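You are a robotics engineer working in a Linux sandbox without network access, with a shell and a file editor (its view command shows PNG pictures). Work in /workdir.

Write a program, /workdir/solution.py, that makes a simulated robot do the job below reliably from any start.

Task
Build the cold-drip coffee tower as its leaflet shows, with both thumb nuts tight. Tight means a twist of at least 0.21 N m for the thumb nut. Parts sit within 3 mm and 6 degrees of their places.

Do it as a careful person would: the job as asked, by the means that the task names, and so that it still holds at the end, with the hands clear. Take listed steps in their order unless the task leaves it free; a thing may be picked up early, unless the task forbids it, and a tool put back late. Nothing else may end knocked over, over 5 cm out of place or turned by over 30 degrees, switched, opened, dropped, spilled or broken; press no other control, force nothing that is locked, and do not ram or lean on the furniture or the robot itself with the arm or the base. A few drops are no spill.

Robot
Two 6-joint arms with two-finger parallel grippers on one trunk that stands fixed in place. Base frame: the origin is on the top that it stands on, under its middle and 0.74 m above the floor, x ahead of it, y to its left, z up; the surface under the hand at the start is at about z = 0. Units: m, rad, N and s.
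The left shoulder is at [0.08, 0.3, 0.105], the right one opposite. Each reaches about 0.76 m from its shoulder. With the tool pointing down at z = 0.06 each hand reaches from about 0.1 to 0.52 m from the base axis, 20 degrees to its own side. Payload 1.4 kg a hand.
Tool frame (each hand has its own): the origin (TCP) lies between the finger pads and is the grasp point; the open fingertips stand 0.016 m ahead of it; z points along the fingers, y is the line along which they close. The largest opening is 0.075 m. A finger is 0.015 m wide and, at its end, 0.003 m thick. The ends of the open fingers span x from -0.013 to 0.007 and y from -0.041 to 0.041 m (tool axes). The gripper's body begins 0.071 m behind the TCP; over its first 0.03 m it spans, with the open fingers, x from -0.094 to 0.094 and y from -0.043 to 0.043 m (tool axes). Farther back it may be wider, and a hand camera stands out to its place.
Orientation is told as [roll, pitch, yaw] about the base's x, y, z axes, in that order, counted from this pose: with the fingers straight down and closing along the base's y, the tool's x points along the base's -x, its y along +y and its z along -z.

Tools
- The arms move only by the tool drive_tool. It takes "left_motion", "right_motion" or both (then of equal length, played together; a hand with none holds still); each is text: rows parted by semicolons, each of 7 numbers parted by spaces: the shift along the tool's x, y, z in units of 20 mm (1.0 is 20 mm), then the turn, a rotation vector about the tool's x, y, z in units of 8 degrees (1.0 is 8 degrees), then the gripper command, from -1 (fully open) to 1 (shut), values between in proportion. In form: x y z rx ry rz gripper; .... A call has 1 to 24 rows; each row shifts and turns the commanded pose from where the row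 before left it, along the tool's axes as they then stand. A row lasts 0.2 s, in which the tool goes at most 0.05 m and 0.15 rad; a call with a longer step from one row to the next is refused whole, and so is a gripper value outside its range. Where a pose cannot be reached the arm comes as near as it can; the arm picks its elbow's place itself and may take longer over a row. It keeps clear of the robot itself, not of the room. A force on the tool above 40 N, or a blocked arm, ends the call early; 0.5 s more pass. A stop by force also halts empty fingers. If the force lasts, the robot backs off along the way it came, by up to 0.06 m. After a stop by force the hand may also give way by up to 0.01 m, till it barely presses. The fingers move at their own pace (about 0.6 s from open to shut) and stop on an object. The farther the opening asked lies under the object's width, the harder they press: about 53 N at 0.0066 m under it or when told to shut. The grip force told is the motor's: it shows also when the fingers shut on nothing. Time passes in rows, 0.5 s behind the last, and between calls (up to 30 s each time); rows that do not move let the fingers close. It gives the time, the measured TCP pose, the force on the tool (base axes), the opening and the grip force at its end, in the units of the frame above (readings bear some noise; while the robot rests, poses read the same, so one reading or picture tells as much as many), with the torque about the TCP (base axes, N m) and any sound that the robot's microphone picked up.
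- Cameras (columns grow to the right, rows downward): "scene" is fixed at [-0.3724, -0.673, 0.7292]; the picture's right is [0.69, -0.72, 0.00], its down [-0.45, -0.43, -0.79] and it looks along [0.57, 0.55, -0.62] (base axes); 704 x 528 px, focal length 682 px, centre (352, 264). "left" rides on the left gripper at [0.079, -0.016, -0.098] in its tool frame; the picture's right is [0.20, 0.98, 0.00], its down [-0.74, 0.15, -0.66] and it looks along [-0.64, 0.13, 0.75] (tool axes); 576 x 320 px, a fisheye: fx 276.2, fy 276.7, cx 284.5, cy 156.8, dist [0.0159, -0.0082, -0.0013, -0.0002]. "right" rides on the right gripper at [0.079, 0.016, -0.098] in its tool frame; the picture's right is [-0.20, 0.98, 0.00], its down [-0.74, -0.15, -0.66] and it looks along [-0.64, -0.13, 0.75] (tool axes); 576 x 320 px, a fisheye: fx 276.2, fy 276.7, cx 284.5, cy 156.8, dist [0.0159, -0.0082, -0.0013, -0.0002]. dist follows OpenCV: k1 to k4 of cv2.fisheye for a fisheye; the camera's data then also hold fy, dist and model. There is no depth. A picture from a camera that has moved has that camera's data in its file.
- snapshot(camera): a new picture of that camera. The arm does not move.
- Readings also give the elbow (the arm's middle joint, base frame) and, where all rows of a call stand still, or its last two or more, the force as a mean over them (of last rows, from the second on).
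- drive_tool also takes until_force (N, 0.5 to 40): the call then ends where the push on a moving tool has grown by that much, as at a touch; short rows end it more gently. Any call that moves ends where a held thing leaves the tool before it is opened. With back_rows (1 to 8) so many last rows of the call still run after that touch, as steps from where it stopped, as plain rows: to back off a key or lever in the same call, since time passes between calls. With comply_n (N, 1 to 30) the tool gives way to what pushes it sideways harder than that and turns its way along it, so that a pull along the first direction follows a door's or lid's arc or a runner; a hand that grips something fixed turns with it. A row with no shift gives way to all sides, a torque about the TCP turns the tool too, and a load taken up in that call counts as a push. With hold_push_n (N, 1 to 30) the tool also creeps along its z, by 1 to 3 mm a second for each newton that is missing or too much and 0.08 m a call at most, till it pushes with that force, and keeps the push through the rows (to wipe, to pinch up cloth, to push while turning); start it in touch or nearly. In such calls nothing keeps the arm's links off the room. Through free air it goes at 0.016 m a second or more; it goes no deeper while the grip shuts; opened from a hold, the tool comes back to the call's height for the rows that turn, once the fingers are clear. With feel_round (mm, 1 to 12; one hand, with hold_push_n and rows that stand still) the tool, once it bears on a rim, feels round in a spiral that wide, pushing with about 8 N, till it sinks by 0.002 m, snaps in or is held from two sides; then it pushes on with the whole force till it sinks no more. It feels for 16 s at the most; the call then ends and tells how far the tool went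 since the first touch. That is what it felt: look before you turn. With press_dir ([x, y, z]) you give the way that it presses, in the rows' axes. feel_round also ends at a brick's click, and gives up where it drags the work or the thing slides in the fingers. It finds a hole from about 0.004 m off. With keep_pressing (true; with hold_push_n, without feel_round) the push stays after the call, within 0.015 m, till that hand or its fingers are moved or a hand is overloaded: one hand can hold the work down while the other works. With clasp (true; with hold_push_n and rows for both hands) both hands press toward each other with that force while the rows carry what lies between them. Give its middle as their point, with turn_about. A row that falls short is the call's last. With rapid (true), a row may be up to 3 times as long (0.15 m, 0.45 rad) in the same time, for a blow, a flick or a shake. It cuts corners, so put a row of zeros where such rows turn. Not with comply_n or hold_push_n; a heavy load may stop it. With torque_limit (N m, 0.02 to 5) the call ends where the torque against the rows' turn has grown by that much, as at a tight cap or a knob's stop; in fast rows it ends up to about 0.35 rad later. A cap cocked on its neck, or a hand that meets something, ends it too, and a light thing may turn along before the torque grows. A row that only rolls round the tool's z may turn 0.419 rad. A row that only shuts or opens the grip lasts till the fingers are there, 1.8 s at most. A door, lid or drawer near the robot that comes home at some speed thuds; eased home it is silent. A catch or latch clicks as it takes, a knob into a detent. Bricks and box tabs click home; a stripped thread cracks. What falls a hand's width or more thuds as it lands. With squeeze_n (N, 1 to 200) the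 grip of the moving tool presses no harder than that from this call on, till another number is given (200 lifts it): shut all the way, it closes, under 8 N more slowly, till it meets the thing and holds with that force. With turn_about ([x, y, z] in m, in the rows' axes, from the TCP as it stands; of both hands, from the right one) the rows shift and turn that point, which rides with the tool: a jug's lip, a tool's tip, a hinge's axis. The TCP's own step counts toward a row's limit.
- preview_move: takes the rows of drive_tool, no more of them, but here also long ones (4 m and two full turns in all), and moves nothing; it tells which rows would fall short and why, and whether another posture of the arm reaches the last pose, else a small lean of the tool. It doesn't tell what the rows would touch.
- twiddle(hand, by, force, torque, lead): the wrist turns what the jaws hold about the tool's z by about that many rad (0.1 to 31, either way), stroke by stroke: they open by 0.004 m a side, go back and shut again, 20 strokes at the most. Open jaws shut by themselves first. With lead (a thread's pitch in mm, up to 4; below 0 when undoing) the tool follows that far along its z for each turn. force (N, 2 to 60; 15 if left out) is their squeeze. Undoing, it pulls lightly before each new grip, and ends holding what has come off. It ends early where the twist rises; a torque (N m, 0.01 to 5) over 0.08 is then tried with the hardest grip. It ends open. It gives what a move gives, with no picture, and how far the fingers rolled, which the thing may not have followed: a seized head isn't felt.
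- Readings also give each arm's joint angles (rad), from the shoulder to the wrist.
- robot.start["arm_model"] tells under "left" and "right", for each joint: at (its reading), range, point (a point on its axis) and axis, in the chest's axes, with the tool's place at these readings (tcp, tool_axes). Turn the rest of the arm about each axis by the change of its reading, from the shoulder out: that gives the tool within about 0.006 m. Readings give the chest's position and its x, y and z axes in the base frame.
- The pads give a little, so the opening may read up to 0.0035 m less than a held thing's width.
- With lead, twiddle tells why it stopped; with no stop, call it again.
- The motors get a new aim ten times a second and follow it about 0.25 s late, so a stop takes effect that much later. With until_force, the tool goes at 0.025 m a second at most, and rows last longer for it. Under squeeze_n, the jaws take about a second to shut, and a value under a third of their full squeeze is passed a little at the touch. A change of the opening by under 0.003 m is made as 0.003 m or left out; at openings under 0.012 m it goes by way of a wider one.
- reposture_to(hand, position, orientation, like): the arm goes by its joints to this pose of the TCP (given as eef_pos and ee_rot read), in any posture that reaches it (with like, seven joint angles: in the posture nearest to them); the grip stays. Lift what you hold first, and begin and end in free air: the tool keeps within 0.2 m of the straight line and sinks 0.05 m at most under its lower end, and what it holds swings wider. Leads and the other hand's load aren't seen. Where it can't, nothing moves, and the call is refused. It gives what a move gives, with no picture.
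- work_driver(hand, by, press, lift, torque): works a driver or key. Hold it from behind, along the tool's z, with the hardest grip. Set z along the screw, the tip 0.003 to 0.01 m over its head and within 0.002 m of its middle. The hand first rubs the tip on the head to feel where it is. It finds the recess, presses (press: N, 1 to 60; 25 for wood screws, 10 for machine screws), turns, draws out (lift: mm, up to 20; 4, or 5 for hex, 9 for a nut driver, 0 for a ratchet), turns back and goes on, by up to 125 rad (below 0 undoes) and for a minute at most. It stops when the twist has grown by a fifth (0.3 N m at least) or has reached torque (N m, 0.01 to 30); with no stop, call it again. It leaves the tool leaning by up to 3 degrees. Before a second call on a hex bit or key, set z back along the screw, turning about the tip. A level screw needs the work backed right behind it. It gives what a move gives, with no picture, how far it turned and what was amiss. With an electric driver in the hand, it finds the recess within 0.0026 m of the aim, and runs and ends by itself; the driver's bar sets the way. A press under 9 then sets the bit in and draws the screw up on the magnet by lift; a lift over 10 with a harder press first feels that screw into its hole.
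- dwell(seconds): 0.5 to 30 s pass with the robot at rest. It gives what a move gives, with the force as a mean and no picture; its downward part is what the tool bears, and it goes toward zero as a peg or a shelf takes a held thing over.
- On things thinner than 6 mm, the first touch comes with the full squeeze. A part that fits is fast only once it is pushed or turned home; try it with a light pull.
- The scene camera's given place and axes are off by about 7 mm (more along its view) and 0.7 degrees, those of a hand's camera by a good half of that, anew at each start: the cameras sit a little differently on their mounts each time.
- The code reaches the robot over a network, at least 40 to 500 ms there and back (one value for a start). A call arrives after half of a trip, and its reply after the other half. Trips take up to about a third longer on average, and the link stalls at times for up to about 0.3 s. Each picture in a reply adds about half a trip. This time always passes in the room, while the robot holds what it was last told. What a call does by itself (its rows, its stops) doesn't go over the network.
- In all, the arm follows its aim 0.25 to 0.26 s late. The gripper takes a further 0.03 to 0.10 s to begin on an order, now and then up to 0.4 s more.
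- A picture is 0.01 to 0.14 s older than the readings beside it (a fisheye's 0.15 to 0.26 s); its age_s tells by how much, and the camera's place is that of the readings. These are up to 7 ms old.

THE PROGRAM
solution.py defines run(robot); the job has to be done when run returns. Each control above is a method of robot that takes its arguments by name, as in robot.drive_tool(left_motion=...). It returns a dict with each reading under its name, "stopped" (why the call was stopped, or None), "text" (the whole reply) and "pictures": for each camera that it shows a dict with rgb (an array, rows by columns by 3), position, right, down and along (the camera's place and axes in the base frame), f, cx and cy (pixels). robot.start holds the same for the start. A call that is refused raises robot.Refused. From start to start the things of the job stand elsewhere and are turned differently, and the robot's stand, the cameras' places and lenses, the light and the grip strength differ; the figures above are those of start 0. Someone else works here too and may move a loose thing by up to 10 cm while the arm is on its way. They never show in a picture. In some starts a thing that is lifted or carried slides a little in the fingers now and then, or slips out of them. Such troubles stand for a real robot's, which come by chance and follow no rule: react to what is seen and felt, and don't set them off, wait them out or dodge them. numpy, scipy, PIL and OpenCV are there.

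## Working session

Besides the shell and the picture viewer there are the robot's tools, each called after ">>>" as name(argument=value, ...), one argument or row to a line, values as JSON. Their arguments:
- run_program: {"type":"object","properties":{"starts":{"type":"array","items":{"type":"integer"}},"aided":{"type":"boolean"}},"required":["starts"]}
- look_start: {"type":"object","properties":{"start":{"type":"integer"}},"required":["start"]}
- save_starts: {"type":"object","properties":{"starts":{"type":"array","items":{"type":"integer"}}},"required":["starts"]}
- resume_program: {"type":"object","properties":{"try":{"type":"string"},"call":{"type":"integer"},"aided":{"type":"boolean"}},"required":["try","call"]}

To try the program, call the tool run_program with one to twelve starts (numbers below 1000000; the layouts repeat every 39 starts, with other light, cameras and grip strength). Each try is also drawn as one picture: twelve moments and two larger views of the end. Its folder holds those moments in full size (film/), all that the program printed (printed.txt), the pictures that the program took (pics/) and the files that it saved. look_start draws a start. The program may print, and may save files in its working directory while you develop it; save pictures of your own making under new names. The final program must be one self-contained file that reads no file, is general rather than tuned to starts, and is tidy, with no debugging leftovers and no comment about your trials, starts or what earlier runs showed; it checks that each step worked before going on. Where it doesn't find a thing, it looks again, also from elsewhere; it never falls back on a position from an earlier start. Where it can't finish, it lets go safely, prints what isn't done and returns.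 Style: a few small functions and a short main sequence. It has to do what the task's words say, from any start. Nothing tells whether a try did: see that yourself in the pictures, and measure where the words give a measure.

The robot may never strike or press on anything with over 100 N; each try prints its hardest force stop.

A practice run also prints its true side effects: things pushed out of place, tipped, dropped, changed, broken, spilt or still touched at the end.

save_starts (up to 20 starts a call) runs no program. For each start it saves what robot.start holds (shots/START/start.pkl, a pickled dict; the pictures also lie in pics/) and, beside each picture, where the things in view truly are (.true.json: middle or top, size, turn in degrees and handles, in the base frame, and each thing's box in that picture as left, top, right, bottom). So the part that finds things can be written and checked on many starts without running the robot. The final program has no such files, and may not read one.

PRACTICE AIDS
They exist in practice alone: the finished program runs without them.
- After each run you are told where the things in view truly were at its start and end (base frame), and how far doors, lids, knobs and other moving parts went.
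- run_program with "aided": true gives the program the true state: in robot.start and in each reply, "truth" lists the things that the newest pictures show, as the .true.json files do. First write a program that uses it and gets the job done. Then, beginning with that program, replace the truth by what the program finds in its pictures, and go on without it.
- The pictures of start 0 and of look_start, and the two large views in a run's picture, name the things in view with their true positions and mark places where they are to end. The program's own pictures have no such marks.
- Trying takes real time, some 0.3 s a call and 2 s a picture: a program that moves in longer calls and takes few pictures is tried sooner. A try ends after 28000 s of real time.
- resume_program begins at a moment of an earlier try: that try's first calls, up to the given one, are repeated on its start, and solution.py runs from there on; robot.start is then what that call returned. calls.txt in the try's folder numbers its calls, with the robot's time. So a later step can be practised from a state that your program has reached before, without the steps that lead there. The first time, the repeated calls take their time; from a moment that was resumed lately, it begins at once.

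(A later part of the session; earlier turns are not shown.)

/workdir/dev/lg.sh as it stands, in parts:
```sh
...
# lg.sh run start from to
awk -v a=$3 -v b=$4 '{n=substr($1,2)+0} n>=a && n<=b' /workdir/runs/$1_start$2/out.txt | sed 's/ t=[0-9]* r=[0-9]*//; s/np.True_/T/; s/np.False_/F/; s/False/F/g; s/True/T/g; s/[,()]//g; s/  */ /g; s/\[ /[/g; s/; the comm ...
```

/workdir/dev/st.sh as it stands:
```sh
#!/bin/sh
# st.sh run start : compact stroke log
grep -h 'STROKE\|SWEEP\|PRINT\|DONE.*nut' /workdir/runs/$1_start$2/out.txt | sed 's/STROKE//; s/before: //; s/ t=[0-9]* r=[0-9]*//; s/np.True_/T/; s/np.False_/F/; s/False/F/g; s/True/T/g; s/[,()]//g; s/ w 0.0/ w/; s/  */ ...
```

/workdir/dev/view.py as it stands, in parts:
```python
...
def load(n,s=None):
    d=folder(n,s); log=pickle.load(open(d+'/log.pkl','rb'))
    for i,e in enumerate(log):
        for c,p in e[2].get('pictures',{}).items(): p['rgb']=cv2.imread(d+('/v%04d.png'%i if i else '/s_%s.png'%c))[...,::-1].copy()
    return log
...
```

```bash
cd /workdir; cat src/j_nuts.py src/y_job.py src/z_run.py dev/log.py
```

```text
# ---------------------------------------------------------------- the thumb nuts

NUT, PITCH, SEATED = .0276, .00125, .205
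# The twist as read includes up to 0.17 N m of the joints' friction: a reading that is enough, and one that is plenty.
ENOUGH, PLENTY = .4, .5
CLOCK = spin(2, -np.arange(0, 360, 5) * DEG)


def longest(good):
    """The length and start of the longest unbroken run in a cycle."""
    return max((np.argmin(np.r_[np.roll(good, -i), False]), i) for i in range(len(good)))


def on_rod(nut, height=None):
    """The frame of a nut on its rod, square with the base."""
    return nut.holder.pose @ shift(.075 * np.sign(nut.local[0, 3]), 0, height or nut.local[2, 3])


def sweep(rig, nut):
    """For a long clockwise stroke round a nut: its angle, the arm and its first tool pose in the nut's frame.

    The hands cannot point straight down at that height, so they lean and swing round the rod.
    The less they lean, the better their cameras see the nut.
    """
    options = []
    for arm in rig.arms:
        space = lone_space(rig, arm, NUT, NUT + .014, skip=[nut])
        for tilt in range(35, 70, 5):
            tools, ease = CLOCK @ shift(z=.0135) @ pointing(0, tilt * DEG) @ shift(MM, 0, -.01), np.full(len(CLOCK), 9.)
            for poses in on_rod(nut) @ tools, on_rod(nut, SEATED) @ tools, backed(on_rod(nut) @ tools, .025):
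                ease = tighter(space, poses, ease)
            length, start = longest(ease > .5)
            merit = (length - 1) * (1 - (tilt / 70 - .4) ** 2) * rig.rng.uniform(1, 1 + rig.setbacks / 3)
            options.append((merit, (length - 1) * 5 * DEG, arm, tools[start]))
    return max(options, key=lambda option: option[0])[1:]


def wring(rig, arm, nut, path):
    """Turns a nut slowly, till the twist is plenty or grows no more; gives its peak."""
    aims, twists = arm.aims(paced(path, .3)), [0]
    for i in range(0, len(aims), 4):
        rig.drive({arm: aims[i:i + 4]})
        twists.append(arm.torque[2] + np.cross((arm.pose - on_rod(nut))[:3, 3], arm.force)[2])
        if twists[-1] > PLENTY or twists[-2] > max(ENOUGH, twists[-1] - .03):
            break
    rig.relax(arm)
    rig.twists = twists  # DEV
    return max(twists)


def stroke(rig, arm, nut, angle, firm):
    """Grips a nut, turns it and lets go. A firm stroke presses the tower down meanwhile, and gives the twist."""
    rig.grip(arm, 0, squeeze_n=200 if firm else 15)
    if abs(arm.width + .0015 - NUT) > .004:
        raise Trouble('the nut is not between the fingers')
    axis, before, angles = on_rod(nut), arm.pose, np.linspace(0, min(angle, 1.2) if firm else angle, 40)
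    sink = PITCH * angles / (2 * np.pi) + firm * np.minimum(.02 * angles, .004)
    path = solve(arm.stand, axis @ shift(z=-sink) @ spin(2, -angles) @ inv(axis) @ before)
    path, twist = path[:max(2, np.argmin(np.r_[arm.slack(path) > .02, False]))], 0
    with suppress(Stopped):
        twist = wring(rig, arm, nut, path) if firm else rig.follow(arm, path, pace=1.25, free=False) or 0
    turned = -step_of(inv(axis) @ arm.pose @ inv(before) @ axis)[5]
    rig.turned = turned  # DEV
    rig.grip(arm, NUT + .014)
    nut.local = shift(z=-PITCH * turned / (2 * np.pi)) @ nut.local
    rig.doubt(nut, (.05, .05, .15, .1, .1, .1))
    rig.doubt(nut.holder, np.multiply(JOGGED, 1 + firm))
    return twist


def screw(rig, nut):
    """Runs a nut down its thread with a light grip, then turns it firmly till two strokes have found it tight."""
    angle, arm, start = sweep(rig, nut)
    if angle < 15 * DEG:
        raise Trouble('no room to turn the nut')
    park(rig, rig.other(arm))
    rig.travel(arm, solve(arm.stand, backed(on_rod(nut) @ start, .025)), NUT + .014)
    rig.look(arm)
    twists, free_turn = [0], (nut.local[2, 3] - SEATED) / PITCH * 2 * np.pi
    for turned in np.arange(0, 1.2 * free_turn + 20, angle):
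        rig.slide(arm, on_rod(nut) @ start, pace=1.25)
        rig.look(arm)
        confirm(rig, nut.holder)
        rig.creep(arm, on_rod(nut) @ start, [(on_rod(nut) @ start)[:3, 3]], .0012)
        firm = nut.local[2, 3] < SEATED + .0008 or turned > 1.1 * free_turn or twists[-1] > ENOUGH - .1
        twists.append(stroke(rig, arm, nut, angle, firm))
        if min(twists[-2:]) > ENOUGH or min(twists[-4:]) > ENOUGH - .05:
            rig.slide(arm, backed(arm.pose, .025), pace=.7)
            return nut
    raise Trouble('the nut does not get tight')


# ---------------------------------------------------------------- the job

def look_around(rig):
    """Pictures from all round by each empty hand, from other places each time."""
    views = []
    for arm in rig.arms:
        if not arm.held:
            park(rig, rig.other(arm))
            for q in mirrored(arm, SURVEY + rig.rng.normal(0, .12, SURVEY.shape)):
                if rig.space(arm, [SHUT])(q) > .02:
                    rig.travel(arm, q, SHUT)
                    views.append(rig.snap(arm))
            park(rig, arm)
    return views


def search(rig, views):
    """Looks in the views for the things whose places are not known, the large ones first."""
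    if rig.things:
        rig.absorb(views)
        for thing in list(rig.things):
            if rig.support[thing][0] > 60 and rig.support[thing][1] < .3 and not thing.holder and thing.kind not in FIXTURES:
                rig.lose(thing)
    for kinds, needs in (['board'], [.1]), (['leaflet', 'base'], [.48, .3]), (SHAPES, [.48, .36]):
        for need in needs:
            if any(thing.kind in kinds for thing in rig.lost) and find(rig, views, kinds, need):
                rig.absorb(views, 6)


def take_stock(rig):
    """Calibrates the arms and the cameras' colours, and finds the things on the table."""
    views = rig.survey()
    rig.covariance = 4 * calibrate(rig.arms, views)
    for arm in rig.arms:
        arm.gains = balance([view for view in views if view.arm is arm])
    rig.lost = [Thing(kind, shift()) for kind in ['board', 'leaflet', 'base'] + [step.kind for step in STEPS]]
    search(rig, views)


def back_off(rig, arm):
    """Opens an empty hand and draws it away from whatever is near."""
    if arm.opening < SHUT:
        rig.grip(arm, min(arm.width + .016, OPEN))
    away = straight(arm, arm.pose, backed(arm.pose, .04))
    if rig.space(arm)(arm.q) < .005 and (arm.slack(away) > 0).all():
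        rig.follow(arm, away, pace=.6, free=False)


def recover(rig):
    """Gets the hands clear after a setback, and looks for whatever has gone missing."""
    for arm in rig.arms:
        if arm.held and not gripping(arm):
            rig.lose(arm.held)
        if not arm.held:
            back_off(rig, arm)
    if rig.lost:
        search(rig, look_around(rig))
    if rig.lost:
        raise Trouble('the %s is not in sight' % rig.lost[0].kind)


def persist(rig, action, subject):
    """Repeats an action till it gives a result."""
    for rig.setbacks in range(10):
        try:
            if rig.setbacks or rig.lost:
                recover(rig)
            result = action(rig, subject)
            if result:
                return result
        except (Trouble, ValueError) as trouble:
            print('Setback at the %s: %s.' % (subject.kind, trouble))
    raise Trouble('too many setbacks at the %s' % subject.kind)


def review(rig, parts):
    """Looks the tower over with both hands; gives the steps whose parts are not in their seats."""
    base = rig.one('base')
    for part in parts.values():
        rig.loosen(part, .5)
        part.missed = 0
    for height in .22, .1:
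        for arm in rig.arms:
            park(rig, rig.other(arm))
            rig.travel(arm, vantage(rig, arm, carry(base.pose, np.array([[-.075, 0, height], [.075, 0, height]])), across=base.pose[:3, 0]), SHUT)
            rig.look(arm)
    return [step for step, part in parts.items() if part.missed > 14 or not sits(part, seat_of(rig, step), .003)]


def withdraw(rig, arm):
    """Lets go of any part where it cannot fall, and takes the arm out of the way."""
    try:
        if arm.held and not threaded(rig, arm.held):
            set_down(rig, arm)
        arm.held = None
        back_off(rig, arm)
        park(rig, arm)
    except Trouble as trouble:
        print('The %s arm stays where it is: %s.' % (arm.name, trouble))


def run(robot):
    rig, parts = Rig(robot), {}
    try:
        take_stock(rig)
        for step in STEPS:
            part = persist(rig, mount, step)
            parts[step] = persist(rig, screw, part) if step.kind == 'nut' else part
        undone = review(rig, parts)
    except Trouble as trouble:
        print('Giving up: %s.' % trouble)
        undone = STEPS[len(parts):]
    for arm in rig.arms:
        withdraw(rig, arm)
    print('Not done: %s.' % ', '.join(step.kind for step in undone) if undone else 'The tower is built.')


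import pickle, time, traceback, json, os
CAP=[2900]
class Logged:
    """dev only: logs every call and keeps the pictures"""
    def __init__(s,robot):
        s.robot=robot; s.start=robot.start; s.Refused=robot.Refused; s.truth=robot.start.get('truth'); s.t0=time.time()
        s.log=[('start',{},dict(robot.start,pictures={c:dict(p,rgb=None) for c,p in robot.start.get('pictures',{}).items()}),None)]; s.out=open('out.txt','w'); s.clock=0
        for c,p in robot.start.get('pictures',{}).items(): cv2.imwrite('s_%s.png'%c,p['rgb'][...,::-1])
    def say(s,*a): print('[%d t=%.0f r=%.0f]'%(len(s.log)-1,s.clock,time.time()-s.t0),*a,file=s.out,flush=True)
    def __getattr__(s,name):
        def call(**k):
            if s.clock>CAP[0]: raise TimeoutError('dev cap')
            r=getattr(s.robot,name)(**k); s.truth=r.get('truth',s.truth); s.clock=r.get('clock',s.clock)
            for c,p in r.get('pictures',{}).items(): cv2.imwrite('v%04d.png'%len(s.log),p['rgb'][...,::-1])
            s.log.append((name,k,dict(r,pictures={c:dict(p,rgb=None) for c,p in r.get('pictures',{}).items()}),None))
            ex=[l for l in r['text'].split('\n') if l and not l.startswith(('left_','right_','chest','clock','taken','left joints allow','right joints allow','head pan'))]
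            if ex: s.say('   #',name,ex)
            return r
        return call
    def save(s): pickle.dump(s.log,open('log.pkl','wb'))
KINDS={'tower base':'base','coffee carafe':'carafe','spacer tube':'tube','tower shelf':'shelf','grounds cylinder':'grounds','coffee strainer':'strainer','water flask':'flask','flask lid':'lid','thumb nut':'nut','blue work board':'board','coffee tower leaflet':'leaflet'}
def true_things(truth):
    out=[]
    for t in truth:
        k=KINDS[t['name']]; yaw=t['yaw']*DEG+(np.pi/2 if k in('board','leaflet') else 0)
        out.append(Thing(k,shift(*t['centre'])@spin(2,yaw)@shift(z=-t['size'][2]/2))); out[-1].truth=t
    return out
def mmdeg(p): return (step_of(p)/np.repeat([MM,DEG],3)).round(1).tolist()
def tru(t):
    T=[u for u in (L.truth or []) if KINDS[u['name']]==t.kind]
    return min(T,key=lambda u:norm(t.centre-u['centre']),default=None)
def tdiff(t):
    "estimate less truth"
    u=tru(t)
    if not u or t.kind in('board','leaflet'): return ''
    return 'err%s tilt %.1f/%s'%(((t.centre-u['centre'])/MM).round(1),np.degrees(np.arccos(min(1,t.pose[2,2]))),u['tilt'])+(' yaw %.1f/%s'%(np.degrees(np.arctan2(t.pose[1,0],t.pose[0,0])),u['yaw']) if t.kind in('base','shelf') else '')
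FOCUS=[None]
def last(): return [e[2] for e in L.log[-30:] if 'left_force' in e[2]][-1]
def trace():
    G=globals()
    def wrap(owner,name,after,before=None):
        f=getattr(owner,name) if owner else G[name]
        def g(*a,**k):
            n=len(L.log)
            if before: before(*a,**k)
            r=f(*a,**k)
            if after: after(r,len(L.log)-n,*a,**k)
            return r
        setattr(owner,name,g) if owner else G.__setitem__(name,g)
    def looked(r,n,rig,*arms,**k):
        t=FOCUS[0]; b=rig.one('base'); s=lambda t:'%d/%.2f'%rig.support.get(t,(0,0))
        if t is None: return
        rel=inv(b.pose)@t.pose; near=abs(rel[1,3])<.02 and abs(rel[0,3])<.1
        say('  look',''.join(a.name[0] for a in arms),t.kind,s(t),tdiff(t),*(('| at',(rel[:3,3]/MM).round(1),'lean',(rel[:2,2]/DEG).round(1),'yaw %.1f'%np.degrees(np.arctan(rel[1,0]/rel[0,0])) if t.kind=='shelf' else '','| base',s(b),tdiff(b)) if near else ()),
            *['MISS %s %.0f %s'%(x.kind,x.missed,s(x)) for x in rig.things if x.missed>4 and x.kind not in FIXTURES])
    def stroked(r,n,rig,arm,nut,*a,**k):
        e=[e[2] for e in L.log[-n:-1] if e[0]=='drive_tool'][-1]; u=tru(nut) or {}; b=tru(nut.holder) or {}
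        say('  STROKE %.0f'%np.degrees(rig.turned),'firm' if a[1] else 'free','z %.2f'%(nut.local[2,3]/MM),'w',e[arm.name+'_gripper_width'],e[arm.name+'_grasp_force'],'F',e[arm.name+'_force'],'M',e[arm.name+'_wrist_torque'][2],'before: nut',u.get('centre'),u.get('yaw'),'base',b.get('centre'),b.get('yaw'),b.get('tilt'),'TW',(np.array(rig.twists[1:])*100).round().astype(int).tolist() if a[1] else '')
    def stock(r,n,rig,*a): say('STOCK lost',[t.kind for t in rig.lost],'; '.join('%s %.2f%s %s'%(t.kind,rig.support.get(t,(0,0))[1],'?'*int(t.unclear),tdiff(t)) for t in rig.things))
    wrap(Rig,'look',looked)
    wrap(Rig,'creep',lambda r,n,rig,arm,goal,pts,tol:say('  creep',n,'miss',((carry(arm.pose@inv(goal),np.array(pts))-pts)/MM).round(1).tolist()))
    wrap(Rig,'slide',lambda r,n,rig,arm,goal,**k:say('  slide miss',((arm.pose-goal)[:3,3]/MM).round(1),'F',last()[arm.name+'_force']))
    wrap(Rig,'grip',lambda r,n,rig,arm,o,**k:say('  grip',arm.name[0],'%.1f -> %.1f'%(o/MM,arm.width/MM),last()[arm.name+'_grasp_force']))
    wrap(Rig,'lose',None,lambda rig,t:say('LOSE',t.kind,t.missed,rig.support.get(t),tdiff(t)))
    wrap(None,'take',lambda r,n,rig,g:say('  held off plan',mmdeg(g.thing.local@g.pose)),lambda rig,g:(FOCUS.__setitem__(0,g.thing),say('TAKE',g.thing.kind,g.arm.name,'cost %.1f'%g.cost,'at',g.pose[:3,3]/MM,'t %.0f'%np.degrees(np.arccos(-g.pose[2,2])))))
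    wrap(None,'enter',lambda r,n,*a:say(' ENTERED',r),lambda rig,arm,seat,turn,drop,*a:say(' ENTER',seat.kind,'drop',drop))
    wrap(None,'release',None,lambda rig,arm,pose:say(' RELEASE off',mmdeg(inv(pose)@arm.held.pose)))
    wrap(None,'set_down',None,lambda *a:say('SET DOWN'))
    wrap(None,'inspect',lambda r,n,rig,t:say(' INSPECTED',t.kind,tdiff(t)),lambda rig,t:say('INSPECT',t.kind,tdiff(t)))
    wrap(None,'sweep',lambda r,n,*a:say(' SWEEP %.0f'%np.degrees(r[0]),r[1].name,'t %.0f'%np.degrees(np.arccos(-r[2][2,2]))))
    wrap(None,'stroke',stroked); wrap(None,'search',stock)
    wrap(None,'recover',None,lambda rig:say('RECOVER',rig.setbacks))
    wrap(None,'review',lambda r,n,rig,parts:say('REVIEW',r,'; '.join('%s %s m%.0f'%(p.kind,((p.local[:3,3]/MM)-[s.x,0,s.seat]).round(1),p.missed) for s,p in parts.items())))
    def persisted(r,n,rig,action,subject):
        PARTS.append((action.__name__,r)); say('DONE',action.__name__,subject.kind,'setbacks',rig.setbacks,tdiff(r),(r.local[:3,3]/MM).round(1)); checkpoint(rig,len(PARTS))
    wrap(None,'persist',persisted); wrap(None,'take_stock',lambda r,n,rig:checkpoint(rig,0))
    G['print']=lambda *a,**k:(PRINT(*a,**k),k or say('PRINT',*a,traceback.format_exc() if isinstance(__import__('sys').exc_info()[1],ValueError) else ''))
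PARTS=[]; PRINT=print
def checkpoint(rig,tag):
    memo={}
    def enc(o):
        if isinstance(o,(Arm,Thing,Rig)):
            if id(o) not in memo:
                memo[id(o)]=[type(o).__name__,None]; memo[id(o)][1]={k:enc(v) for k,v in vars(o).items() if k not in('solids','points','middle','robot','guesses','found')}
            return ('@',id(o))
        if isinstance(o,Grasp): return ('G',[enc(x) for x in o])
        if isinstance(o,(list,tuple)): return ('L',[enc(x) for x in o])
        if isinstance(o,dict): return ('D',[(enc(k),enc(v)) for k,v in o.items()])
        return o
    root=enc([rig,PARTS]); pickle.dump((root,memo,len(L.log)-1),open('ck_%s.pkl'%tag,'wb')); say('CHECKPOINT',tag,'cpu %.0f'%time.process_time(),'MB',__import__('resource').getrusage(0).ru_maxrss//1024); L.save()
def restore(robot,data):
    root,memo,_=data; objs={i:object.__new__(globals()[c]) for i,(c,_) in memo.items()}
    def dec(o):
        if not isinstance(o,tuple): return o
        return objs[o[1]] if o[0]=='@' else Grasp(*map(dec,o[1])) if o[0]=='G' else [dec(x) for x in o[1]] if o[0]=='L' else {dec(k):dec(v) for k,v in o[1]}
    for i,(c,v) in memo.items():
        if c in('Thing','Seat'): Thing.__init__(objs[i],v['kind'],None)
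        vars(objs[i]).update({k:dec(x) for k,x in v.items()})
    rig,parts=dec(root); rig.robot=robot; rig.support={k:tuple(v) for k,v in rig.support.items()}; return rig,parts
def resumed(data):
    "makes run() go on from a checkpoint"
    G=globals(); rig,parts=restore(L,data); real,todo=G['persist'],list(parts); PARTS.extend(parts)
    Rig.__init__=lambda self,robot:vars(self).update(vars(rig)); G['take_stock']=lambda rig:None
    G['persist']=lambda *a:todo.pop(0)[1] if todo else real(*a)
main=final=run
def run(robot):
    global say, L
    np.set_printoptions(precision=4,suppress=True,linewidth=200)
    L=Logged(robot); say=L.say
    try: trace(); main(L)
    except Exception: say(traceback.format_exc()); PRINT('CRASH')
    L.save()
```

```bash
cd /workdir; for s in 34 36; do tail -5 runs/017_start$s/out.txt | cut -c1-200; done; for s in 1 2 3 4 6 16 20 22 24; do echo "== $s"; grep -h '   #' runs/017_start$s/out.txt | sed 's/^\[[0-9]* t=[0-9]* r=[0-9]*\] *//' | sed 's/[0-9.]\+/N/g' | cut -c1-160 | sort | uniq -c | sort -rn | head -8; done
```

```text
  File "solution.py", line 1907, in tru
    T=[u for u in (L.truth or []) if KINDS[u['name']]==t.kind]
                                     ~~~~~^^^^^^^^^^^
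KeyError: 'record player kit leaflet'

  File "solution.py", line 1907, in tru
    T=[u for u in (L.truth or []) if KINDS[u['name']]==t.kind]
                                     ~~~~~^^^^^^^^^^^
KeyError: 'green work board'

== 1
      1 # drive_tool ['heard: thud']
== 2
== 3
== 4
      1 # drive_tool ['stopped in row N (right hand): the held thing left the tool; the commanded pose is now the measured one']
== 6
== 16
== 20
      1 # drive_tool ['stopped in row N (left hand): the held thing left the tool; the commanded pose is now the measured one']
      1 # drive_tool ['heard: thud']
== 22
      1 # drive_tool ['heard: thud']
== 24
```

```bash
cd /workdir; dev/st.sh 017 2 2>/dev/null | head -0; grep -h 'STROKE\|SWEEP\|DONE.*nut' runs/017_start2/out.txt | sed 's/STROKE//; s/before: //; s/ r=[0-9]*//; s/[,()]//g; s/ w 0.0/ w/; s/  */ /g; s/0\.\([0-9]\)/.\1/g; s/\.0 / /g' | sed 's/nut \[[^]]* \([^ ]*\)\]/nz \1/; s/base \[[^]]*\]/b/' | cut -c1-170
```

```text
[455 t=686] DONE mount nut setbacks 0 err[-2.5 -1.5 .2] tilt 1.1/0 [-75. .3 212.8]
[455 t=686] SWEEP 90 left t 50
[463 t=700] 90 free z 212.34 w256 1.1 F [-4.3 4.9 -.4] M .11 nz .23 -45 b 57 0 TW 
[469 t=712] 90 free z 211.94 w256 1.5 F [-6 4.6 -4.2] M .11 nz .23 -135 b 57 0 TW 
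[475 t=723] 90 free z 211.58 w256 11.9 F [-5.3 4.4 -6.5] M .11 nz .229 136 b 57 0 TW 
[483 t=737] 90 free z 211.23 w256 12.2 F [-4.8 4.2 -5.9] M .12 nz .229 46 b 56 0 TW 
[488 t=748] 90 free z 21.97 w256 11.7 F [-5.1 4.9 -3.3] M .09 nz .229 -44 b 56 0 TW 
[494 t=760] 90 free z 21.66 w256 12.1 F [-5.5 5.1 -.8] M .11 nz .228 -135 b 56 0 TW 
[501 t=773] 90 free z 21.34 w256 12.2 F [-5.9 5.3 -5.7] M .11 nz .228 135 b 56 0 TW 
[506 t=784] 90 free z 21.00 w256 12.2 F [-4.4 5.5 -.5] M .17 nz .228 45 b 56 0 TW 
[513 t=797] 90 free z 209.71 w256 11.7 F [-5.7 4.1 -1.7] M .1 nz .228 -45 b 56 0 TW 
[518 t=808] 90 free z 209.35 w256 13.1 F [-4.8 4.3 .3] M .11 nz .227 -135 b 56 0 TW 
[526 t=822] 90 free z 209.01 w256 12.1 F [-4.8 3.7 -.4] M .1 nz .227 135 b 55 0 TW 
[532 t=833] 90 free z 208.69 w256 12.2 F [-4.7 3.6 -1.4] M .08 nz .227 45 b 55 0 TW 
[538 t=845] 90 free z 208.36 w256 12 F [-5.7 4.2 .0] M .08 nz .226 -46 b 55 0 TW 
[543 t=856] 90 free z 208.08 w256 11.9 F [-5 4.6 -1.0] M .12 nz .226 -136 b 55 0 TW 
[552 t=871] 90 free z 207.77 w256 11.2 F [-5.5 4.2 -2.6] M .12 nz .226 134 b 55 0 TW 
[558 t=883] 90 free z 207.54 w256 12.3 F [-6 4.7 .6] M .16 nz .225 44 b 55 0 TW 
[563 t=894] 90 free z 207.17 w253 16.8 F [-4.7 4 -.7] M .14 nz .225 -46 b 55 0 TW 
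[568 t=905] 90 free z 206.87 w256 12.1 F [-3.5 1.5 -.1] M .12 nz .225 -136 b 55 0 TW 
[573 t=916] 90 free z 206.45 w256 12.4 F [-5.2 4.8 -1.8] M .1 nz .224 133 b 55 0 TW 
[578 t=926] 90 free z 206.22 w253 17.3 F [-4.8 4.9 -2.9] M .15 nz .224 44 b 55 0 TW 
[583 t=937] 90 free z 205.87 w256 12.2 F [-5.6 4.2 -4.3] M .1 nz .224 -46 b 55 0 TW 
[588 t=948] 90 free z 205.63 w256 12.2 F [-4.7 5.4 -.1] M .12 nz .223 -136 b 55 0 TW 
[603 t=969] 69 firm z 205.38 w25 59.8 F [-3.2 4.2 .8] M .09 nz .223 155 b 55 0 TW [12 16 14 13 14 10 11 12 13 12]
[620 t=991] 68 firm z 205.16 w269 59.9 F [-4.1 4 -1.6] M .14 nz .223 86 b 55 0 TW [14 13 14 11 16 10 8 15 13 17]
[634 t=1010] 64 firm z 204.92 w25 59.7 F [-5.3 4.7 -.8] M .59 nz .223 25 b 55 0 TW [17 16 19 15 16 25 37 49 63]
[642 t=1020] 19 firm z 204.87 w25 59.8 F [-2.1 -6.7 5.2] M .58 nz .223 24 b 55 0 TW [36 7 65]
[643 t=1022] DONE screw nut setbacks 0 err[-1.4 -2.4 -.6] tilt 3.5/0 [-75.3 -.3 204.9]
[678 t=1070] DONE mount nut setbacks 0 err[-3.8 -.4 .4] tilt 1.2/0 [ 75.5 -.1 213.6]
[678 t=1070] SWEEP 75 left t 35
[690 t=1095] 75 free z 213.24 w272 15.4 F [-5 3.5 .1] M .1 nz .23 39 b 55 0 TW 
[695 t=1105] 75 free z 213.01 w266 13.7 F [-5.3 2.8 1.2] M .09 nz .23 -33 b 55 0 TW 
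[700 t=1115] 75 free z 212.74 w256 1.6 F [-5.2 2.2 1.0] M .1 nz .23 -111 b 55 0 TW 
[705 t=1125] 75 free z 212.47 w272 15.7 F [-5.1 3.7 .4] M .11 nz .229 174 b 55 0 TW 
[711 t=1136] 74 free z 212.23 w253 15.7 F [-4.3 3.4 -4.5] M .12 nz .229 113 b 55 0 TW 
[716 t=1146] 75 free z 212.01 w269 15.9 F [-5.4 3.3 -2.5] M .13 nz .229 38 b 55 0 TW 
[721 t=1156] 75 free z 211.75 w269 14.8 F [-5.6 2.9 -4.5] M .1 nz .229 -35 b 55 0 TW 
[726 t=1166] 75 free z 211.49 w256 1.3 F [-5.2 2.9 -.9] M .1 nz .228 -111 b 55 0 TW 
[731 t=1176] 75 free z 211.23 w272 13.4 F [-5.3 2.8 -.9] M .1 nz .228 174 b 55 0 TW 
[736 t=1186] 74 free z 21.99 w253 15.7 F [-4.6 3 -1.4] M .09 nz .228 113 b 55 0 TW 
[741 t=1196] 74 free z 21.74 w269 15.6 F [-4.1 2.1 -1.2] M .1 nz .228 39 b 55 0 TW 
[746 t=1206] 74 free z 21.49 w256 1.6 F [-5 2.3 -1.2] M .11 nz .227 -23 b 55 0 TW 
[751 t=1216] 75 free z 21.25 w269 15.5 F [-5.6 3.2 -.1] M .1 nz .227 -98 b 55 0 TW 
[756 t=1226] 75 free z 21.02 w269 14.6 F [-5.5 2.9 -.1] M .13 nz .227 -171 b 55 0 TW 
[761 t=1236] 74 free z 209.74 w256 1 F [-5.1 3.3 -1.6] M .13 nz .227 114 b 55 0 TW 
[766 t=1246] 74 free z 209.50 w269 15.6 F [-5.4 2.9 .8] M .1 nz .226 39 b 55 0 TW 
[771 t=1256] 75 free z 209.23 w262 11.4 F [-5.7 3.6 .2] M .11 nz .226 -29 b 55 0 TW 
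[776 t=1266] 74 free z 208.95 w259 11.7 F [-3.6 1.9 -1.1] M .13 nz .226 -108 b 55 0 TW 
[781 t=1276] 74 free z 208.70 w272 12.4 F [-5.4 3.1 .2] M .07 nz .226 178 b 55 0 TW 
[786 t=1286] 74 free z 208.45 w256 9.2 F [-5.6 3.7 .4] M .1 nz .225 114 b 55 0 TW 
[791 t=1296] 74 free z 208.17 w269 15.5 F [-3.8 3.4 .9] M .07 nz .225 39 b 55 0 TW 
[796 t=1306] 75 free z 207.92 w266 13.2 F [-4.7 3.6 .0] M .12 nz .225 -32 b 55 0 TW 
[801 t=1316] 74 free z 207.63 w256 1.9 F [-4.6 1.7 -.3] M .1 nz .225 -111 b 55 0 TW 
[806 t=1326] 75 free z 207.35 w269 15.5 F [-4.6 3.1 -.9] M .13 nz .224 174 b 55 0 TW 
[811 t=1336] 75 free z 207.08 w269 14.2 F [-5.3 3.2 .4] M .1 nz .224 102 b 55 0 TW 
[816 t=1346] 75 free z 206.84 w253 14.9 F [-5.7 2.3 -.3] M .09 nz .224 25 b 55 0 TW 
[821 t=1355] 74 free z 206.58 w269 16.5 F [-4.3 3.2 .4] M .1 nz .224 -5 b 55 0 TW 
[826 t=1365] 74 free z 206.30 w253 15.5 F [-5.3 4.2 -1.4] M .1 nz .223 -111 b 55 0 TW 
[831 t=1375] 74 free z 206.07 w269 15.7 F [-5.4 2.9 .0] M .13 nz .223 174 b 55 0 TW 
[836 t=1385] 74 free z 205.83 w253 15.7 F [-4.8 3.6 -.2] M .25 nz .223 115 b 55 0 TW 
[841 t=1395] 75 free z 205.64 w262 11.6 F [-5.7 3.4 -1.5] M .11 nz .223 107 b 55 0 TW 
[847 t=1402] 3 firm z 205.76 w259 59.7 F [.4 -6 5.2] M .47 nz .223 103 b 55 0 TW [51]
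[853 t=1408] 4 firm z 205.82 w253 6 F [-.7 -6.5 5.6] M .56 nz .223 99 b 55 0 TW [60]
[854 t=1410] DONE screw nut setbacks 0 err[-2.2 -.3 -.4] tilt .5/0 [ 75.9 -.7 205.8]
```

```bash
cd /workdir; for s in 3 4 6 20 24; do echo "== $s"; grep -h -B1 'STROKE.*firm\|SWEEP\|DONE screw' <(grep -h 'STROKE\|SWEEP\|DONE screw' runs/017_start$s/out.txt) | grep -v '^--' | sed 's/STROKE//; s/before: //; s/ r=[0-9]*//; s/[,()]//g; s/ w 0.0/ w/; s/  */ /g; s/\([ [-]\)0\.\([0-9]\)/\1.\2/g' | sed 's/nut \[[^]]* \([^ ]*\)\]/nz \1/; s/base \[[^]]*\]/b/' | cut -c1-170; done; python3 - <<'E'
import pickle
for s in (34,36):
    L=pickle.load(open(f'/workdir/runs/017_start{s}/log.pkl','rb'))
    names={}
    for e in L:
        for t in e[2].get('truth',[]) or []: names[t['name']]=t['centre']
    print(s,{k:v for k,v in names.items() if 'record' in k or 'green' in k or k not in ('tower base','coffee carafe','spacer tube','tower shelf','grounds cylinder','coffee strainer','water flask','flask lid','thumb nut')})
E
```

```text
== 3
[484 t=761] SWEEP 85 left t 50
[612 t=1040] 84 free z 205.54 w26 11.4 F [-.3 -3.9 -3.1] M .12 nz .223 -66.0 b -90.0 0 TW 
[627 t=1061] 67 firm z 205.28 w26 59.9 F [-2.4 -3.2 -.8] M .27 nz .223 -134.0 b -90.0 0 TW [13 13 15 11 16 15 20 21 32 30]
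[637 t=1074] 26 firm z 205.26 w248 59.9 F [-1.0 -4.4 4.3] M .53 nz .223 -149.0 b -90.0 0 TW [15 33 47 56]
[644 t=1082] 4 firm z 205.29 w268 60.2 F [-1.4 -4.5 4.2] M .61 nz .223 -150.0 b -90.0 0 TW [64]
[645 t=1084] DONE screw nut setbacks 0 err[-3.1 2.6 .3] tilt 1.4/0 [-74.8 -.3 205.3]
[699 t=1153] SWEEP 105 right t 55
[831 t=1455] 104 free z 205.86 w254 15.6 F [.8 -6.2 -.8] M .09 nz .223 33.0 b -91.0 0 TW 
[847 t=1478] 68 firm z 205.66 w26 59.8 F [-.8 -6.6 -.9] M .08 nz .223 -32.0 b -91.0 0 TW [15 18 17 16 13 15 16 11 11 14 12]
[865 t=1502] 68 firm z 205.49 w256 59.8 F [.0 -3.9 .3] M .17 nz .223 -104.0 b -91.0 0 TW [15 16 14 11 10 11 15 16 18 23 19]
[877 t=1518] 40 firm z 205.47 w248 59.8 F [5.2 3.0 3.4] M .58 nz .223 -128.0 b -91.0 0 TW [30 37 21 38 46 61]
[887 t=1529] 3 firm z 205.68 w26 60.3 F [8.9 4.1 3.9] M .58 nz .223 -131.0 b -91.0 0 TW [67]
[888 t=1531] DONE screw nut setbacks 0 err[-3.8 2. .2] tilt 1.0/0 [ 75.7 .6 205.7]
== 4
[638 t=1183] SWEEP 100 right t 45
[775 t=1524] 99 free z 205.56 w253 15.8 F [-1.0 -4.4 -1.6] M .32 nz .223 -43.0 b -23.0 0 TW 
[784 t=1538] 20 firm z 205.59 w248 55.8 F [4.8 -2.4 3.7] M .53 nz .223 -54.0 b -23.0 0 TW [22 45 57]
[792 t=1550] 12 firm z 205.64 w258 55.8 F [4.1 -.9 5.1] M .16 nz .223 -54.0 b -23.0 0 TW [44 19]
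[793 t=1552] DONE screw nut setbacks 0 err[-1.6 2.1 -.3] tilt .5/0 [-75.5 1.6 205.6]
[929 t=1841] SWEEP 75 right t 40
[1100 t=2243] 74 free z 205.69 w269 18.0 F [-6.1 -5.2 -5.5] M .32 nz .223 -75.0 b -23.0 0 TW 
[1109 t=2257] 19 firm z 205.72 w248 55.5 F [7.9 -1.1 5.0] M .48 nz .223 -79.0 b -23.0 0 TW [24 21 51]
[1118 t=2269] 12 firm z 205.74 w258 55.6 F [6.5 -.2 4.9] M .12 nz .223 -80.0 b -23.0 0 TW [42 15]
[1119 t=2271] DONE screw nut setbacks 0 err[-1.7 -.2 -.9] tilt 1.1/0 [ 75.5 -0. 205.7]
== 6
[465 t=810] SWEEP 85 left t 40
[596 t=1107] 84 free z 205.65 w256 10.6 F [-6.7 -.3 .3] M .17 nz .223 -46.0 b -50.0 0 TW 
[611 t=1131] 67 firm z 205.41 w25 53.6 F [-4.8 .2 .3] M .28 nz .223 -118.0 b -50.0 0 TW [13 9 12 8 14 12 13 18 28 31]
[620 t=1144] 19 firm z 205.36 w266 54.4 F [3.2 -5.0 5.1] M .4 nz .223 -132.0 b -50.0 0 TW [36 49 43]
[626 t=1153] 4 firm z 205.38 w262 53.8 F [2.2 -5.8 4.3] M .54 nz .223 -136.0 b -50.0 0 TW [59]
[627 t=1155] DONE screw nut setbacks 0 err[-6. -4.4 -.6] tilt 1.1/0 [-75.7 -.1 205.4]
[665 t=1211] SWEEP 75 left t 35
[825 t=1557] 74 free z 205.63 w257 15.3 F [-3.6 -2.4 -.3] M .35 nz .223 -23.0 b -50.0 0 TW 
[832 t=1567] 12 firm z 205.63 w268 54.0 F [2.2 -5.4 4.0] M .52 nz .223 -34.0 b -50.0 0 TW [35 55]
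[839 t=1576] 4 firm z 205.72 w26 54.6 F [.7 -5.7 4.9] M .59 nz .223 -38.0 b -50.0 0 TW [63]
[840 t=1578] DONE screw nut setbacks 0 err[-4.3 -3.4 -.3] tilt 1.4/0 [ 75.1 -.3 205.7]
== 20
[727 t=1360] SWEEP 65 left t 40
[950 t=1816] 65 free z 205.64 w256 12.5 F [-2.1 -1.3 .3] M .05 nz .223 -81.0 b -91.0 0 TW 
[957 t=1826] 12 firm z 205.77 w266 53.7 F [-.8 -1.6 5.7] M .22 nz .223 -83.0 b -91.0 0 TW [44 23]
[965 t=1835] 12 firm z 205.85 w266 54.0 F [-1.2 -2.8 4.8] M .27 nz .223 -85.0 b -91.0 0 TW [49 29]
[966 t=1837] DONE screw nut setbacks 0 err[ 5.1 -3.5 1.7] tilt 1.5/0 [-75. .2 205.9]
[1019 t=1935] SWEEP 105 right t 50
[1141 t=2208] 105 free z 205.65 w255 12.3 F [.6 -6.0 .3] M .1 nz .224 -14.0 b -92.0 0 TW 
[1156 t=2231] 69 firm z 205.39 w264 54.3 F [-.7 -5.0 -.5] M .09 nz .223 -80.0 b -92.0 0 TW [13 11 13 13 15 15 11 15 12 10]
[1173 t=2255] 69 firm z 205.17 w249 53.5 F [1.4 -3.3 .5] M .11 nz .223 -156.0 b -92.0 0 TW [17 18 13 15 14 13 14 13 15 13]
[1191 t=2280] 69 firm z 204.64 w268 54.4 F [1.8 -4.4 -.5] M .45 nz .223 136.0 b -92.0 0 TW [18 16 16 20 18 25 27 35 47 47]
[1198 t=2290] 5 firm z 204.47 w249 54.0 F [7.3 1.9 3.4] M .56 nz .223 131.0 b -92.0 0 TW [62]
[1199 t=2292] DONE screw nut setbacks 0 err[ 2.5 2. -.1] tilt .1/0 [ 74.2 .5 204.5]
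== 24
[487 t=745] SWEEP 100 right t 45
[610 t=1018] 99 free z 205.75 w254 13.0 F [-3.9 -3.1 .1] M .11 nz .223 -46.0 b -11.0 2 TW 
[625 t=1040] 67 firm z 205.54 w248 50.2 F [-3.5 -2.5 -.3] M .17 nz .223 -105.0 b -11.0 2 TW [13 16 15 9 15 14 11 17 16 19]
[639 t=1058] 56 firm z 205.42 w248 49.7 F [-.7 -4.4 .6] M .47 nz .223 -138.0 b -11.0 2 TW [19 22 31 36 25 7 28 50]
[646 t=1067] 12 firm z 205.47 w251 49.6 F [6.1 -3.1 5.1] M .46 nz .223 -138.0 b -11.0 2 TW [-4 50]
[647 t=1069] DONE screw nut setbacks 0 err[ -2.1 -10.8 1.7] tilt 2.3/2 [-75.6 .6 205.5]
[686 t=1120] SWEEP -5 left t 65
[686 t=1120] SWEEP -5 left t 65
[686 t=1120] SWEEP -5 left t 60
[686 t=1120] SWEEP -5 right t 65
[686 t=1120] SWEEP -5 right t 60
[686 t=1120] SWEEP -5 right t 50
[686 t=1120] SWEEP -5 left t 55
[686 t=1120] SWEEP -5 right t 55
[686 t=1120] SWEEP -5 right t 65
[686 t=1120] SWEEP -5 left t 45
34 {'blue work board': [0.334, 0.136, 0.016], 'coffee tower leaflet': [0.603, 0.47, 0.133], 'record player kit leaflet': [0.42, -0.259, -0.217]}
36 {'blue work board': [0.301, 0.139, 0.016], 'coffee tower leaflet': [0.597, 0.465, 0.133], 'green work board': [0.4, 0.306, -0.335]}
```

```bash
cd /workdir; for s in 1 2 3 4 6 16 20 22 24; do echo "$s $(grep CHECKPOINT runs/017_start$s/out.txt | sed -n '1p;$p' | tr '\n' ' ') $(tail -1 runs/017_start$s/out.txt | cut -c1-60) pics $(ls runs/017_start$s/v*.png | wc -l)"; done; sed -i "s/KINDS\[u\['name'\]\]/KINDS.get(u['name'])/; s/        k=KINDS\[t\['name'\]\]; yaw/        if t['name'] not in KINDS: continue\n        k=KINDS[t['name']]; yaw/" dev/log.py; grep -n 'KINDS' dev/*.py | cut -c1-120; ls dev/*.sh *.sh
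```

```text
1 [44 t=59 r=637] CHECKPOINT 0 cpu 101 MB 318 [423 t=696 r=1896] CHECKPOINT 9 cpu 168 MB 318  [956 t=1712 r=3683] PRINT Not done: nut, nut, flask, lid.  pics 403
2 [44 t=50 r=578] CHECKPOINT 0 cpu 108 MB 340 [952 t=1555 r=4537] CHECKPOINT 15 cpu 230 MB 340  [973 t=1622 r=4619] PRINT The tower is built.  pics 314
3 [44 t=53 r=680] CHECKPOINT 0 cpu 121 MB 339 [965 t=1655 r=5142] CHECKPOINT 15 cpu 251 MB 339  [985 t=1722 r=5222] PRINT The tower is built.  pics 323
4 [44 t=66 r=703] CHECKPOINT 0 cpu 121 MB 326 [1211 t=2423 r=5933] CHECKPOINT 15 cpu 293 MB 399  [1228 t=2487 r=5997] PRINT The tower is built.  pics 439
6 [44 t=61 r=712] CHECKPOINT 0 cpu 130 MB 344 [932 t=1726 r=4875] CHECKPOINT 15 cpu 246 MB 344  [955 t=1806 r=4966] PRINT The tower is built.  pics 327
16 [44 t=54 r=633] CHECKPOINT 0 cpu 103 MB 327 [597 t=897 r=2338] CHECKPOINT 10 cpu 210 MB 327  [598 t=905 r=2417] PRINT Not done: nut, nut, flask, lid.  pics 263
20 [44 t=57 r=677] CHECKPOINT 0 cpu 115 MB 323 [1301 t=2444 r=6329] CHECKPOINT 15 cpu 365 MB 389  [1324 t=2524 r=6414] PRINT Not done: tube.  pics 453
22 [44 t=66 r=671] CHECKPOINT 0 cpu 112 MB 314 [549 t=947 r=2532] CHECKPOINT 9 cpu 204 MB 314  [1051 t=2225 r=4513] PRINT Not done: nut, nut, flask, lid.  pics 470
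24 [44 t=51 r=550] CHECKPOINT 0 cpu 98 MB 322 [686 t=1120 r=3322] CHECKPOINT 12 cpu 198 MB 322  [690 t=1137 r=3343] PRINT Not done: nut, flask, lid.  pics 252
dev/dettest.py:8:    T=[u for u in S.L.truth if S.KINDS[u['name']]==t.kind]
dev/dettest.py:18:    D=np.array([min([np.array(u['centre'])-t.centre for u in S.L.truth if S.KINDS[u['name']]==t.kind],
dev/log.py:23:KINDS={'tower base':'base','coffee carafe':'carafe','spacer tube':'tube','tower shelf':'shelf','grounds cy
dev/log.py:27:        if t['name'] not in KINDS: continue
dev/log.py:28:        k=KINDS[t['name']]; yaw=t['yaw']*DEG+(np.pi/2 if k in('board','leaflet') else 0)
dev/log.py:33:    T=[u for u in (L.truth or []) if KINDS.get(u['name'])==t.kind]
dev/lg.sh
dev/st.sh
mk.sh
```

```bash
cd /workdir; grep -n 'TAKE\|PRINT\|DONE\|LOSE\|SWEEP\|INSPECTED\|SET DOWN\|ENTERED False\|   #' runs/017_start1/out.txt | sed 's/^[0-9]*://; s/ r=[0-9]*//' | cut -c1-150
```

```text
[44 t=59] TAKE carafe left cost 1.0 at [-0.     -0.9397 36.342 ] t 20
[81 t=150] DONE mount carafe setbacks 0 err[ 0.4 -3.   2.6] tilt 0.8/0 [ 0.4 -0.  25.6]
[81 t=150] TAKE tube right cost 2.6 at [ 3.767  -4.4894 66.6294] t 65
[121 t=212] DONE mount tube setbacks 0 err[ 0.5 -3.5  2.4] tilt 0.3/0 [-74.6   0.3  25.3]
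[121 t=212] TAKE tube right cost 2.6 at [ 5.0753 -2.9302 66.6294] t 65
[153 t=260] DONE mount tube setbacks 0 err[-0.4 -4.8  2.5] tilt 0.4/0 [75.6  0.6 25.8]
[153 t=260] TAKE shelf left cost 5.7 at [-12.4896 -26.9852  18.364 ] t 45
[194 t=324] DONE mount shelf setbacks 0 err[-0.3 -3.6  2.1] tilt 0.3/0 yaw 166.8/168.0 [ -0.1   0.6 105.3]
[194 t=324] TAKE grounds left cost 1.4 at [ 0.3368  0.9254 36.1736] t 10
[208 t=359] SET DOWN
[215 t=371] TAKE grounds left cost 1.6 at [-0.     -0.9063 43.5774] t 25
[257 t=438] DONE mount grounds setbacks 1 err[ 0.  -3.2  1.5] tilt 0.4/0 [ 0.3  0.2 98.8]
[257 t=438] TAKE strainer left cost 2.1 at [-2.4171  4.1865 47.1605] t 35
[298 t=507] DONE mount strainer setbacks 0 err[-0.9 -3.6  2.4] tilt 0.4/0 [  0.3   1.  119.9]
[298 t=507] TAKE tube right cost 2.7 at [ 2.8481  4.933  67.134 ] t 60
[338 t=564] DONE mount tube setbacks 0 err[ 1.6 -3.9  1.8] tilt 0.4/0 [-75.1   0.4 114.9]
[338 t=564] TAKE tube left cost 2.2 at [-4.8745  0.8595 68.5355] t 45
[384 t=635] DONE mount tube setbacks 0 err[ 0.3 -4.   1.7] tilt 0.3/0 [ 75.4   0.2 115.3]
[384 t=635] TAKE shelf left cost 3.6 at [50.4451  0.     19.6179] t 35
[423 t=696] DONE mount shelf setbacks 0 err[ 0.8 -2.7  1.9] tilt 0.5/0 yaw -13.0/-12.0 [ -0.4   0.7 195.7]
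[433 t=719]  INSPECTED nut err[-5.4 -4.7  2.7] tilt 0.0/0
[442 t=741]  INSPECTED nut err[-6.3 -6.5  2.8] tilt 0.0/0
[442 t=741] TAKE nut right cost 3.4 at [-5.3372 -6.3606 18.6618] t 50
[529 t=842]  ENTERED False
[529 t=842] SET DOWN
[537 t=856] PRINT Setback at the nut: the nut did not go in. 
[537 t=856] TAKE nut right cost 5.5 at [ 5.5758  0.9832 21.3032] t 40
[552 t=884] LOSE nut 0 (np.int64(155), np.float64(0.7115388857970096)) err[ -0.3 -28.    0.1] tilt 5.8/0
[552 t=884] PRINT Setback at the nut: the nut is not between the fingers. 
[607 t=1005] LOSE nut 0 (np.int64(82), np.float64(0.2292697600787645)) err[ 5.6 -1.1 -4.6] tilt 16.7/0
[616 t=1043]  INSPECTED nut err[-5.3 -3.7  3.5] tilt 0.0/0
[628 t=1080]  INSPECTED nut err[-2.4 -4.4  2.1] tilt 0.0/0
[628 t=1080] TAKE nut right cost 4.0 at [-0.     -8.3032 18.6618] t 50
[692 t=1170]    # drive_tool ['heard: thud']
[695 t=1172] LOSE nut 10.29903020600679 (np.int64(107), np.float64(0.12126212242491512)) err[ 79.9 135.2 219.1] tilt 0.2/90
[695 t=1172] PRINT Setback at the nut: the nut is not where it was. 
[750 t=1321]  INSPECTED nut err[-6.9 -2.6  3.1] tilt 50.0/0
[750 t=1321] TAKE nut right cost 5.4 at [ 5.5109 -4.6242 20.0177] t 40
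[769 t=1358] LOSE nut 20.046624316883644 (np.int64(55), np.float64(0.1017354401837547)) err[-2.1 -4.2  2.7] tilt 1.3/0
[769 t=1358] PRINT Setback at the nut: the nut is not where it was. 
[831 t=1512]  INSPECTED nut err[-1.5 -6.   3.5] tilt 93.9/90
[831 t=1512] TAKE nut right cost 3.1 at [-9.2793  3.3774  8.1322] t 95
[872 t=1581] PRINT Setback at the nut: the nut does not sit right. 
[872 t=1581] TAKE nut right cost 3.8 at [-8.9136 -3.2443 16.3199] t 65
[889 t=1603] PRINT Setback at the nut: the nut does not sit right. 
[889 t=1603] TAKE nut right cost 4.2 at [-3.4276  9.4173 13.7517] t 80
[907 t=1630] PRINT Setback at the nut: the nut does not sit right. 
[907 t=1630] TAKE nut right cost 5.1 at [-8.4342 -4.8695 15.4805] t 70
[925 t=1656] PRINT Setback at the nut: the nut does not sit right. 
[925 t=1656] TAKE nut right cost 6.0 at [-4.959   8.5893 14.6223] t 75
[938 t=1677] PRINT Setback at the nut: the nut does not sit right. 
[938 t=1677] TAKE nut right cost 6.5 at [-8.4342 -4.8695 15.4805] t 70
[953 t=1700] PRINT Setback at the nut: the nut does not sit right. 
[953 t=1700] PRINT Giving up: too many setbacks at the nut. 
[956 t=1712] PRINT Not done: nut, nut, flask, lid. 
```

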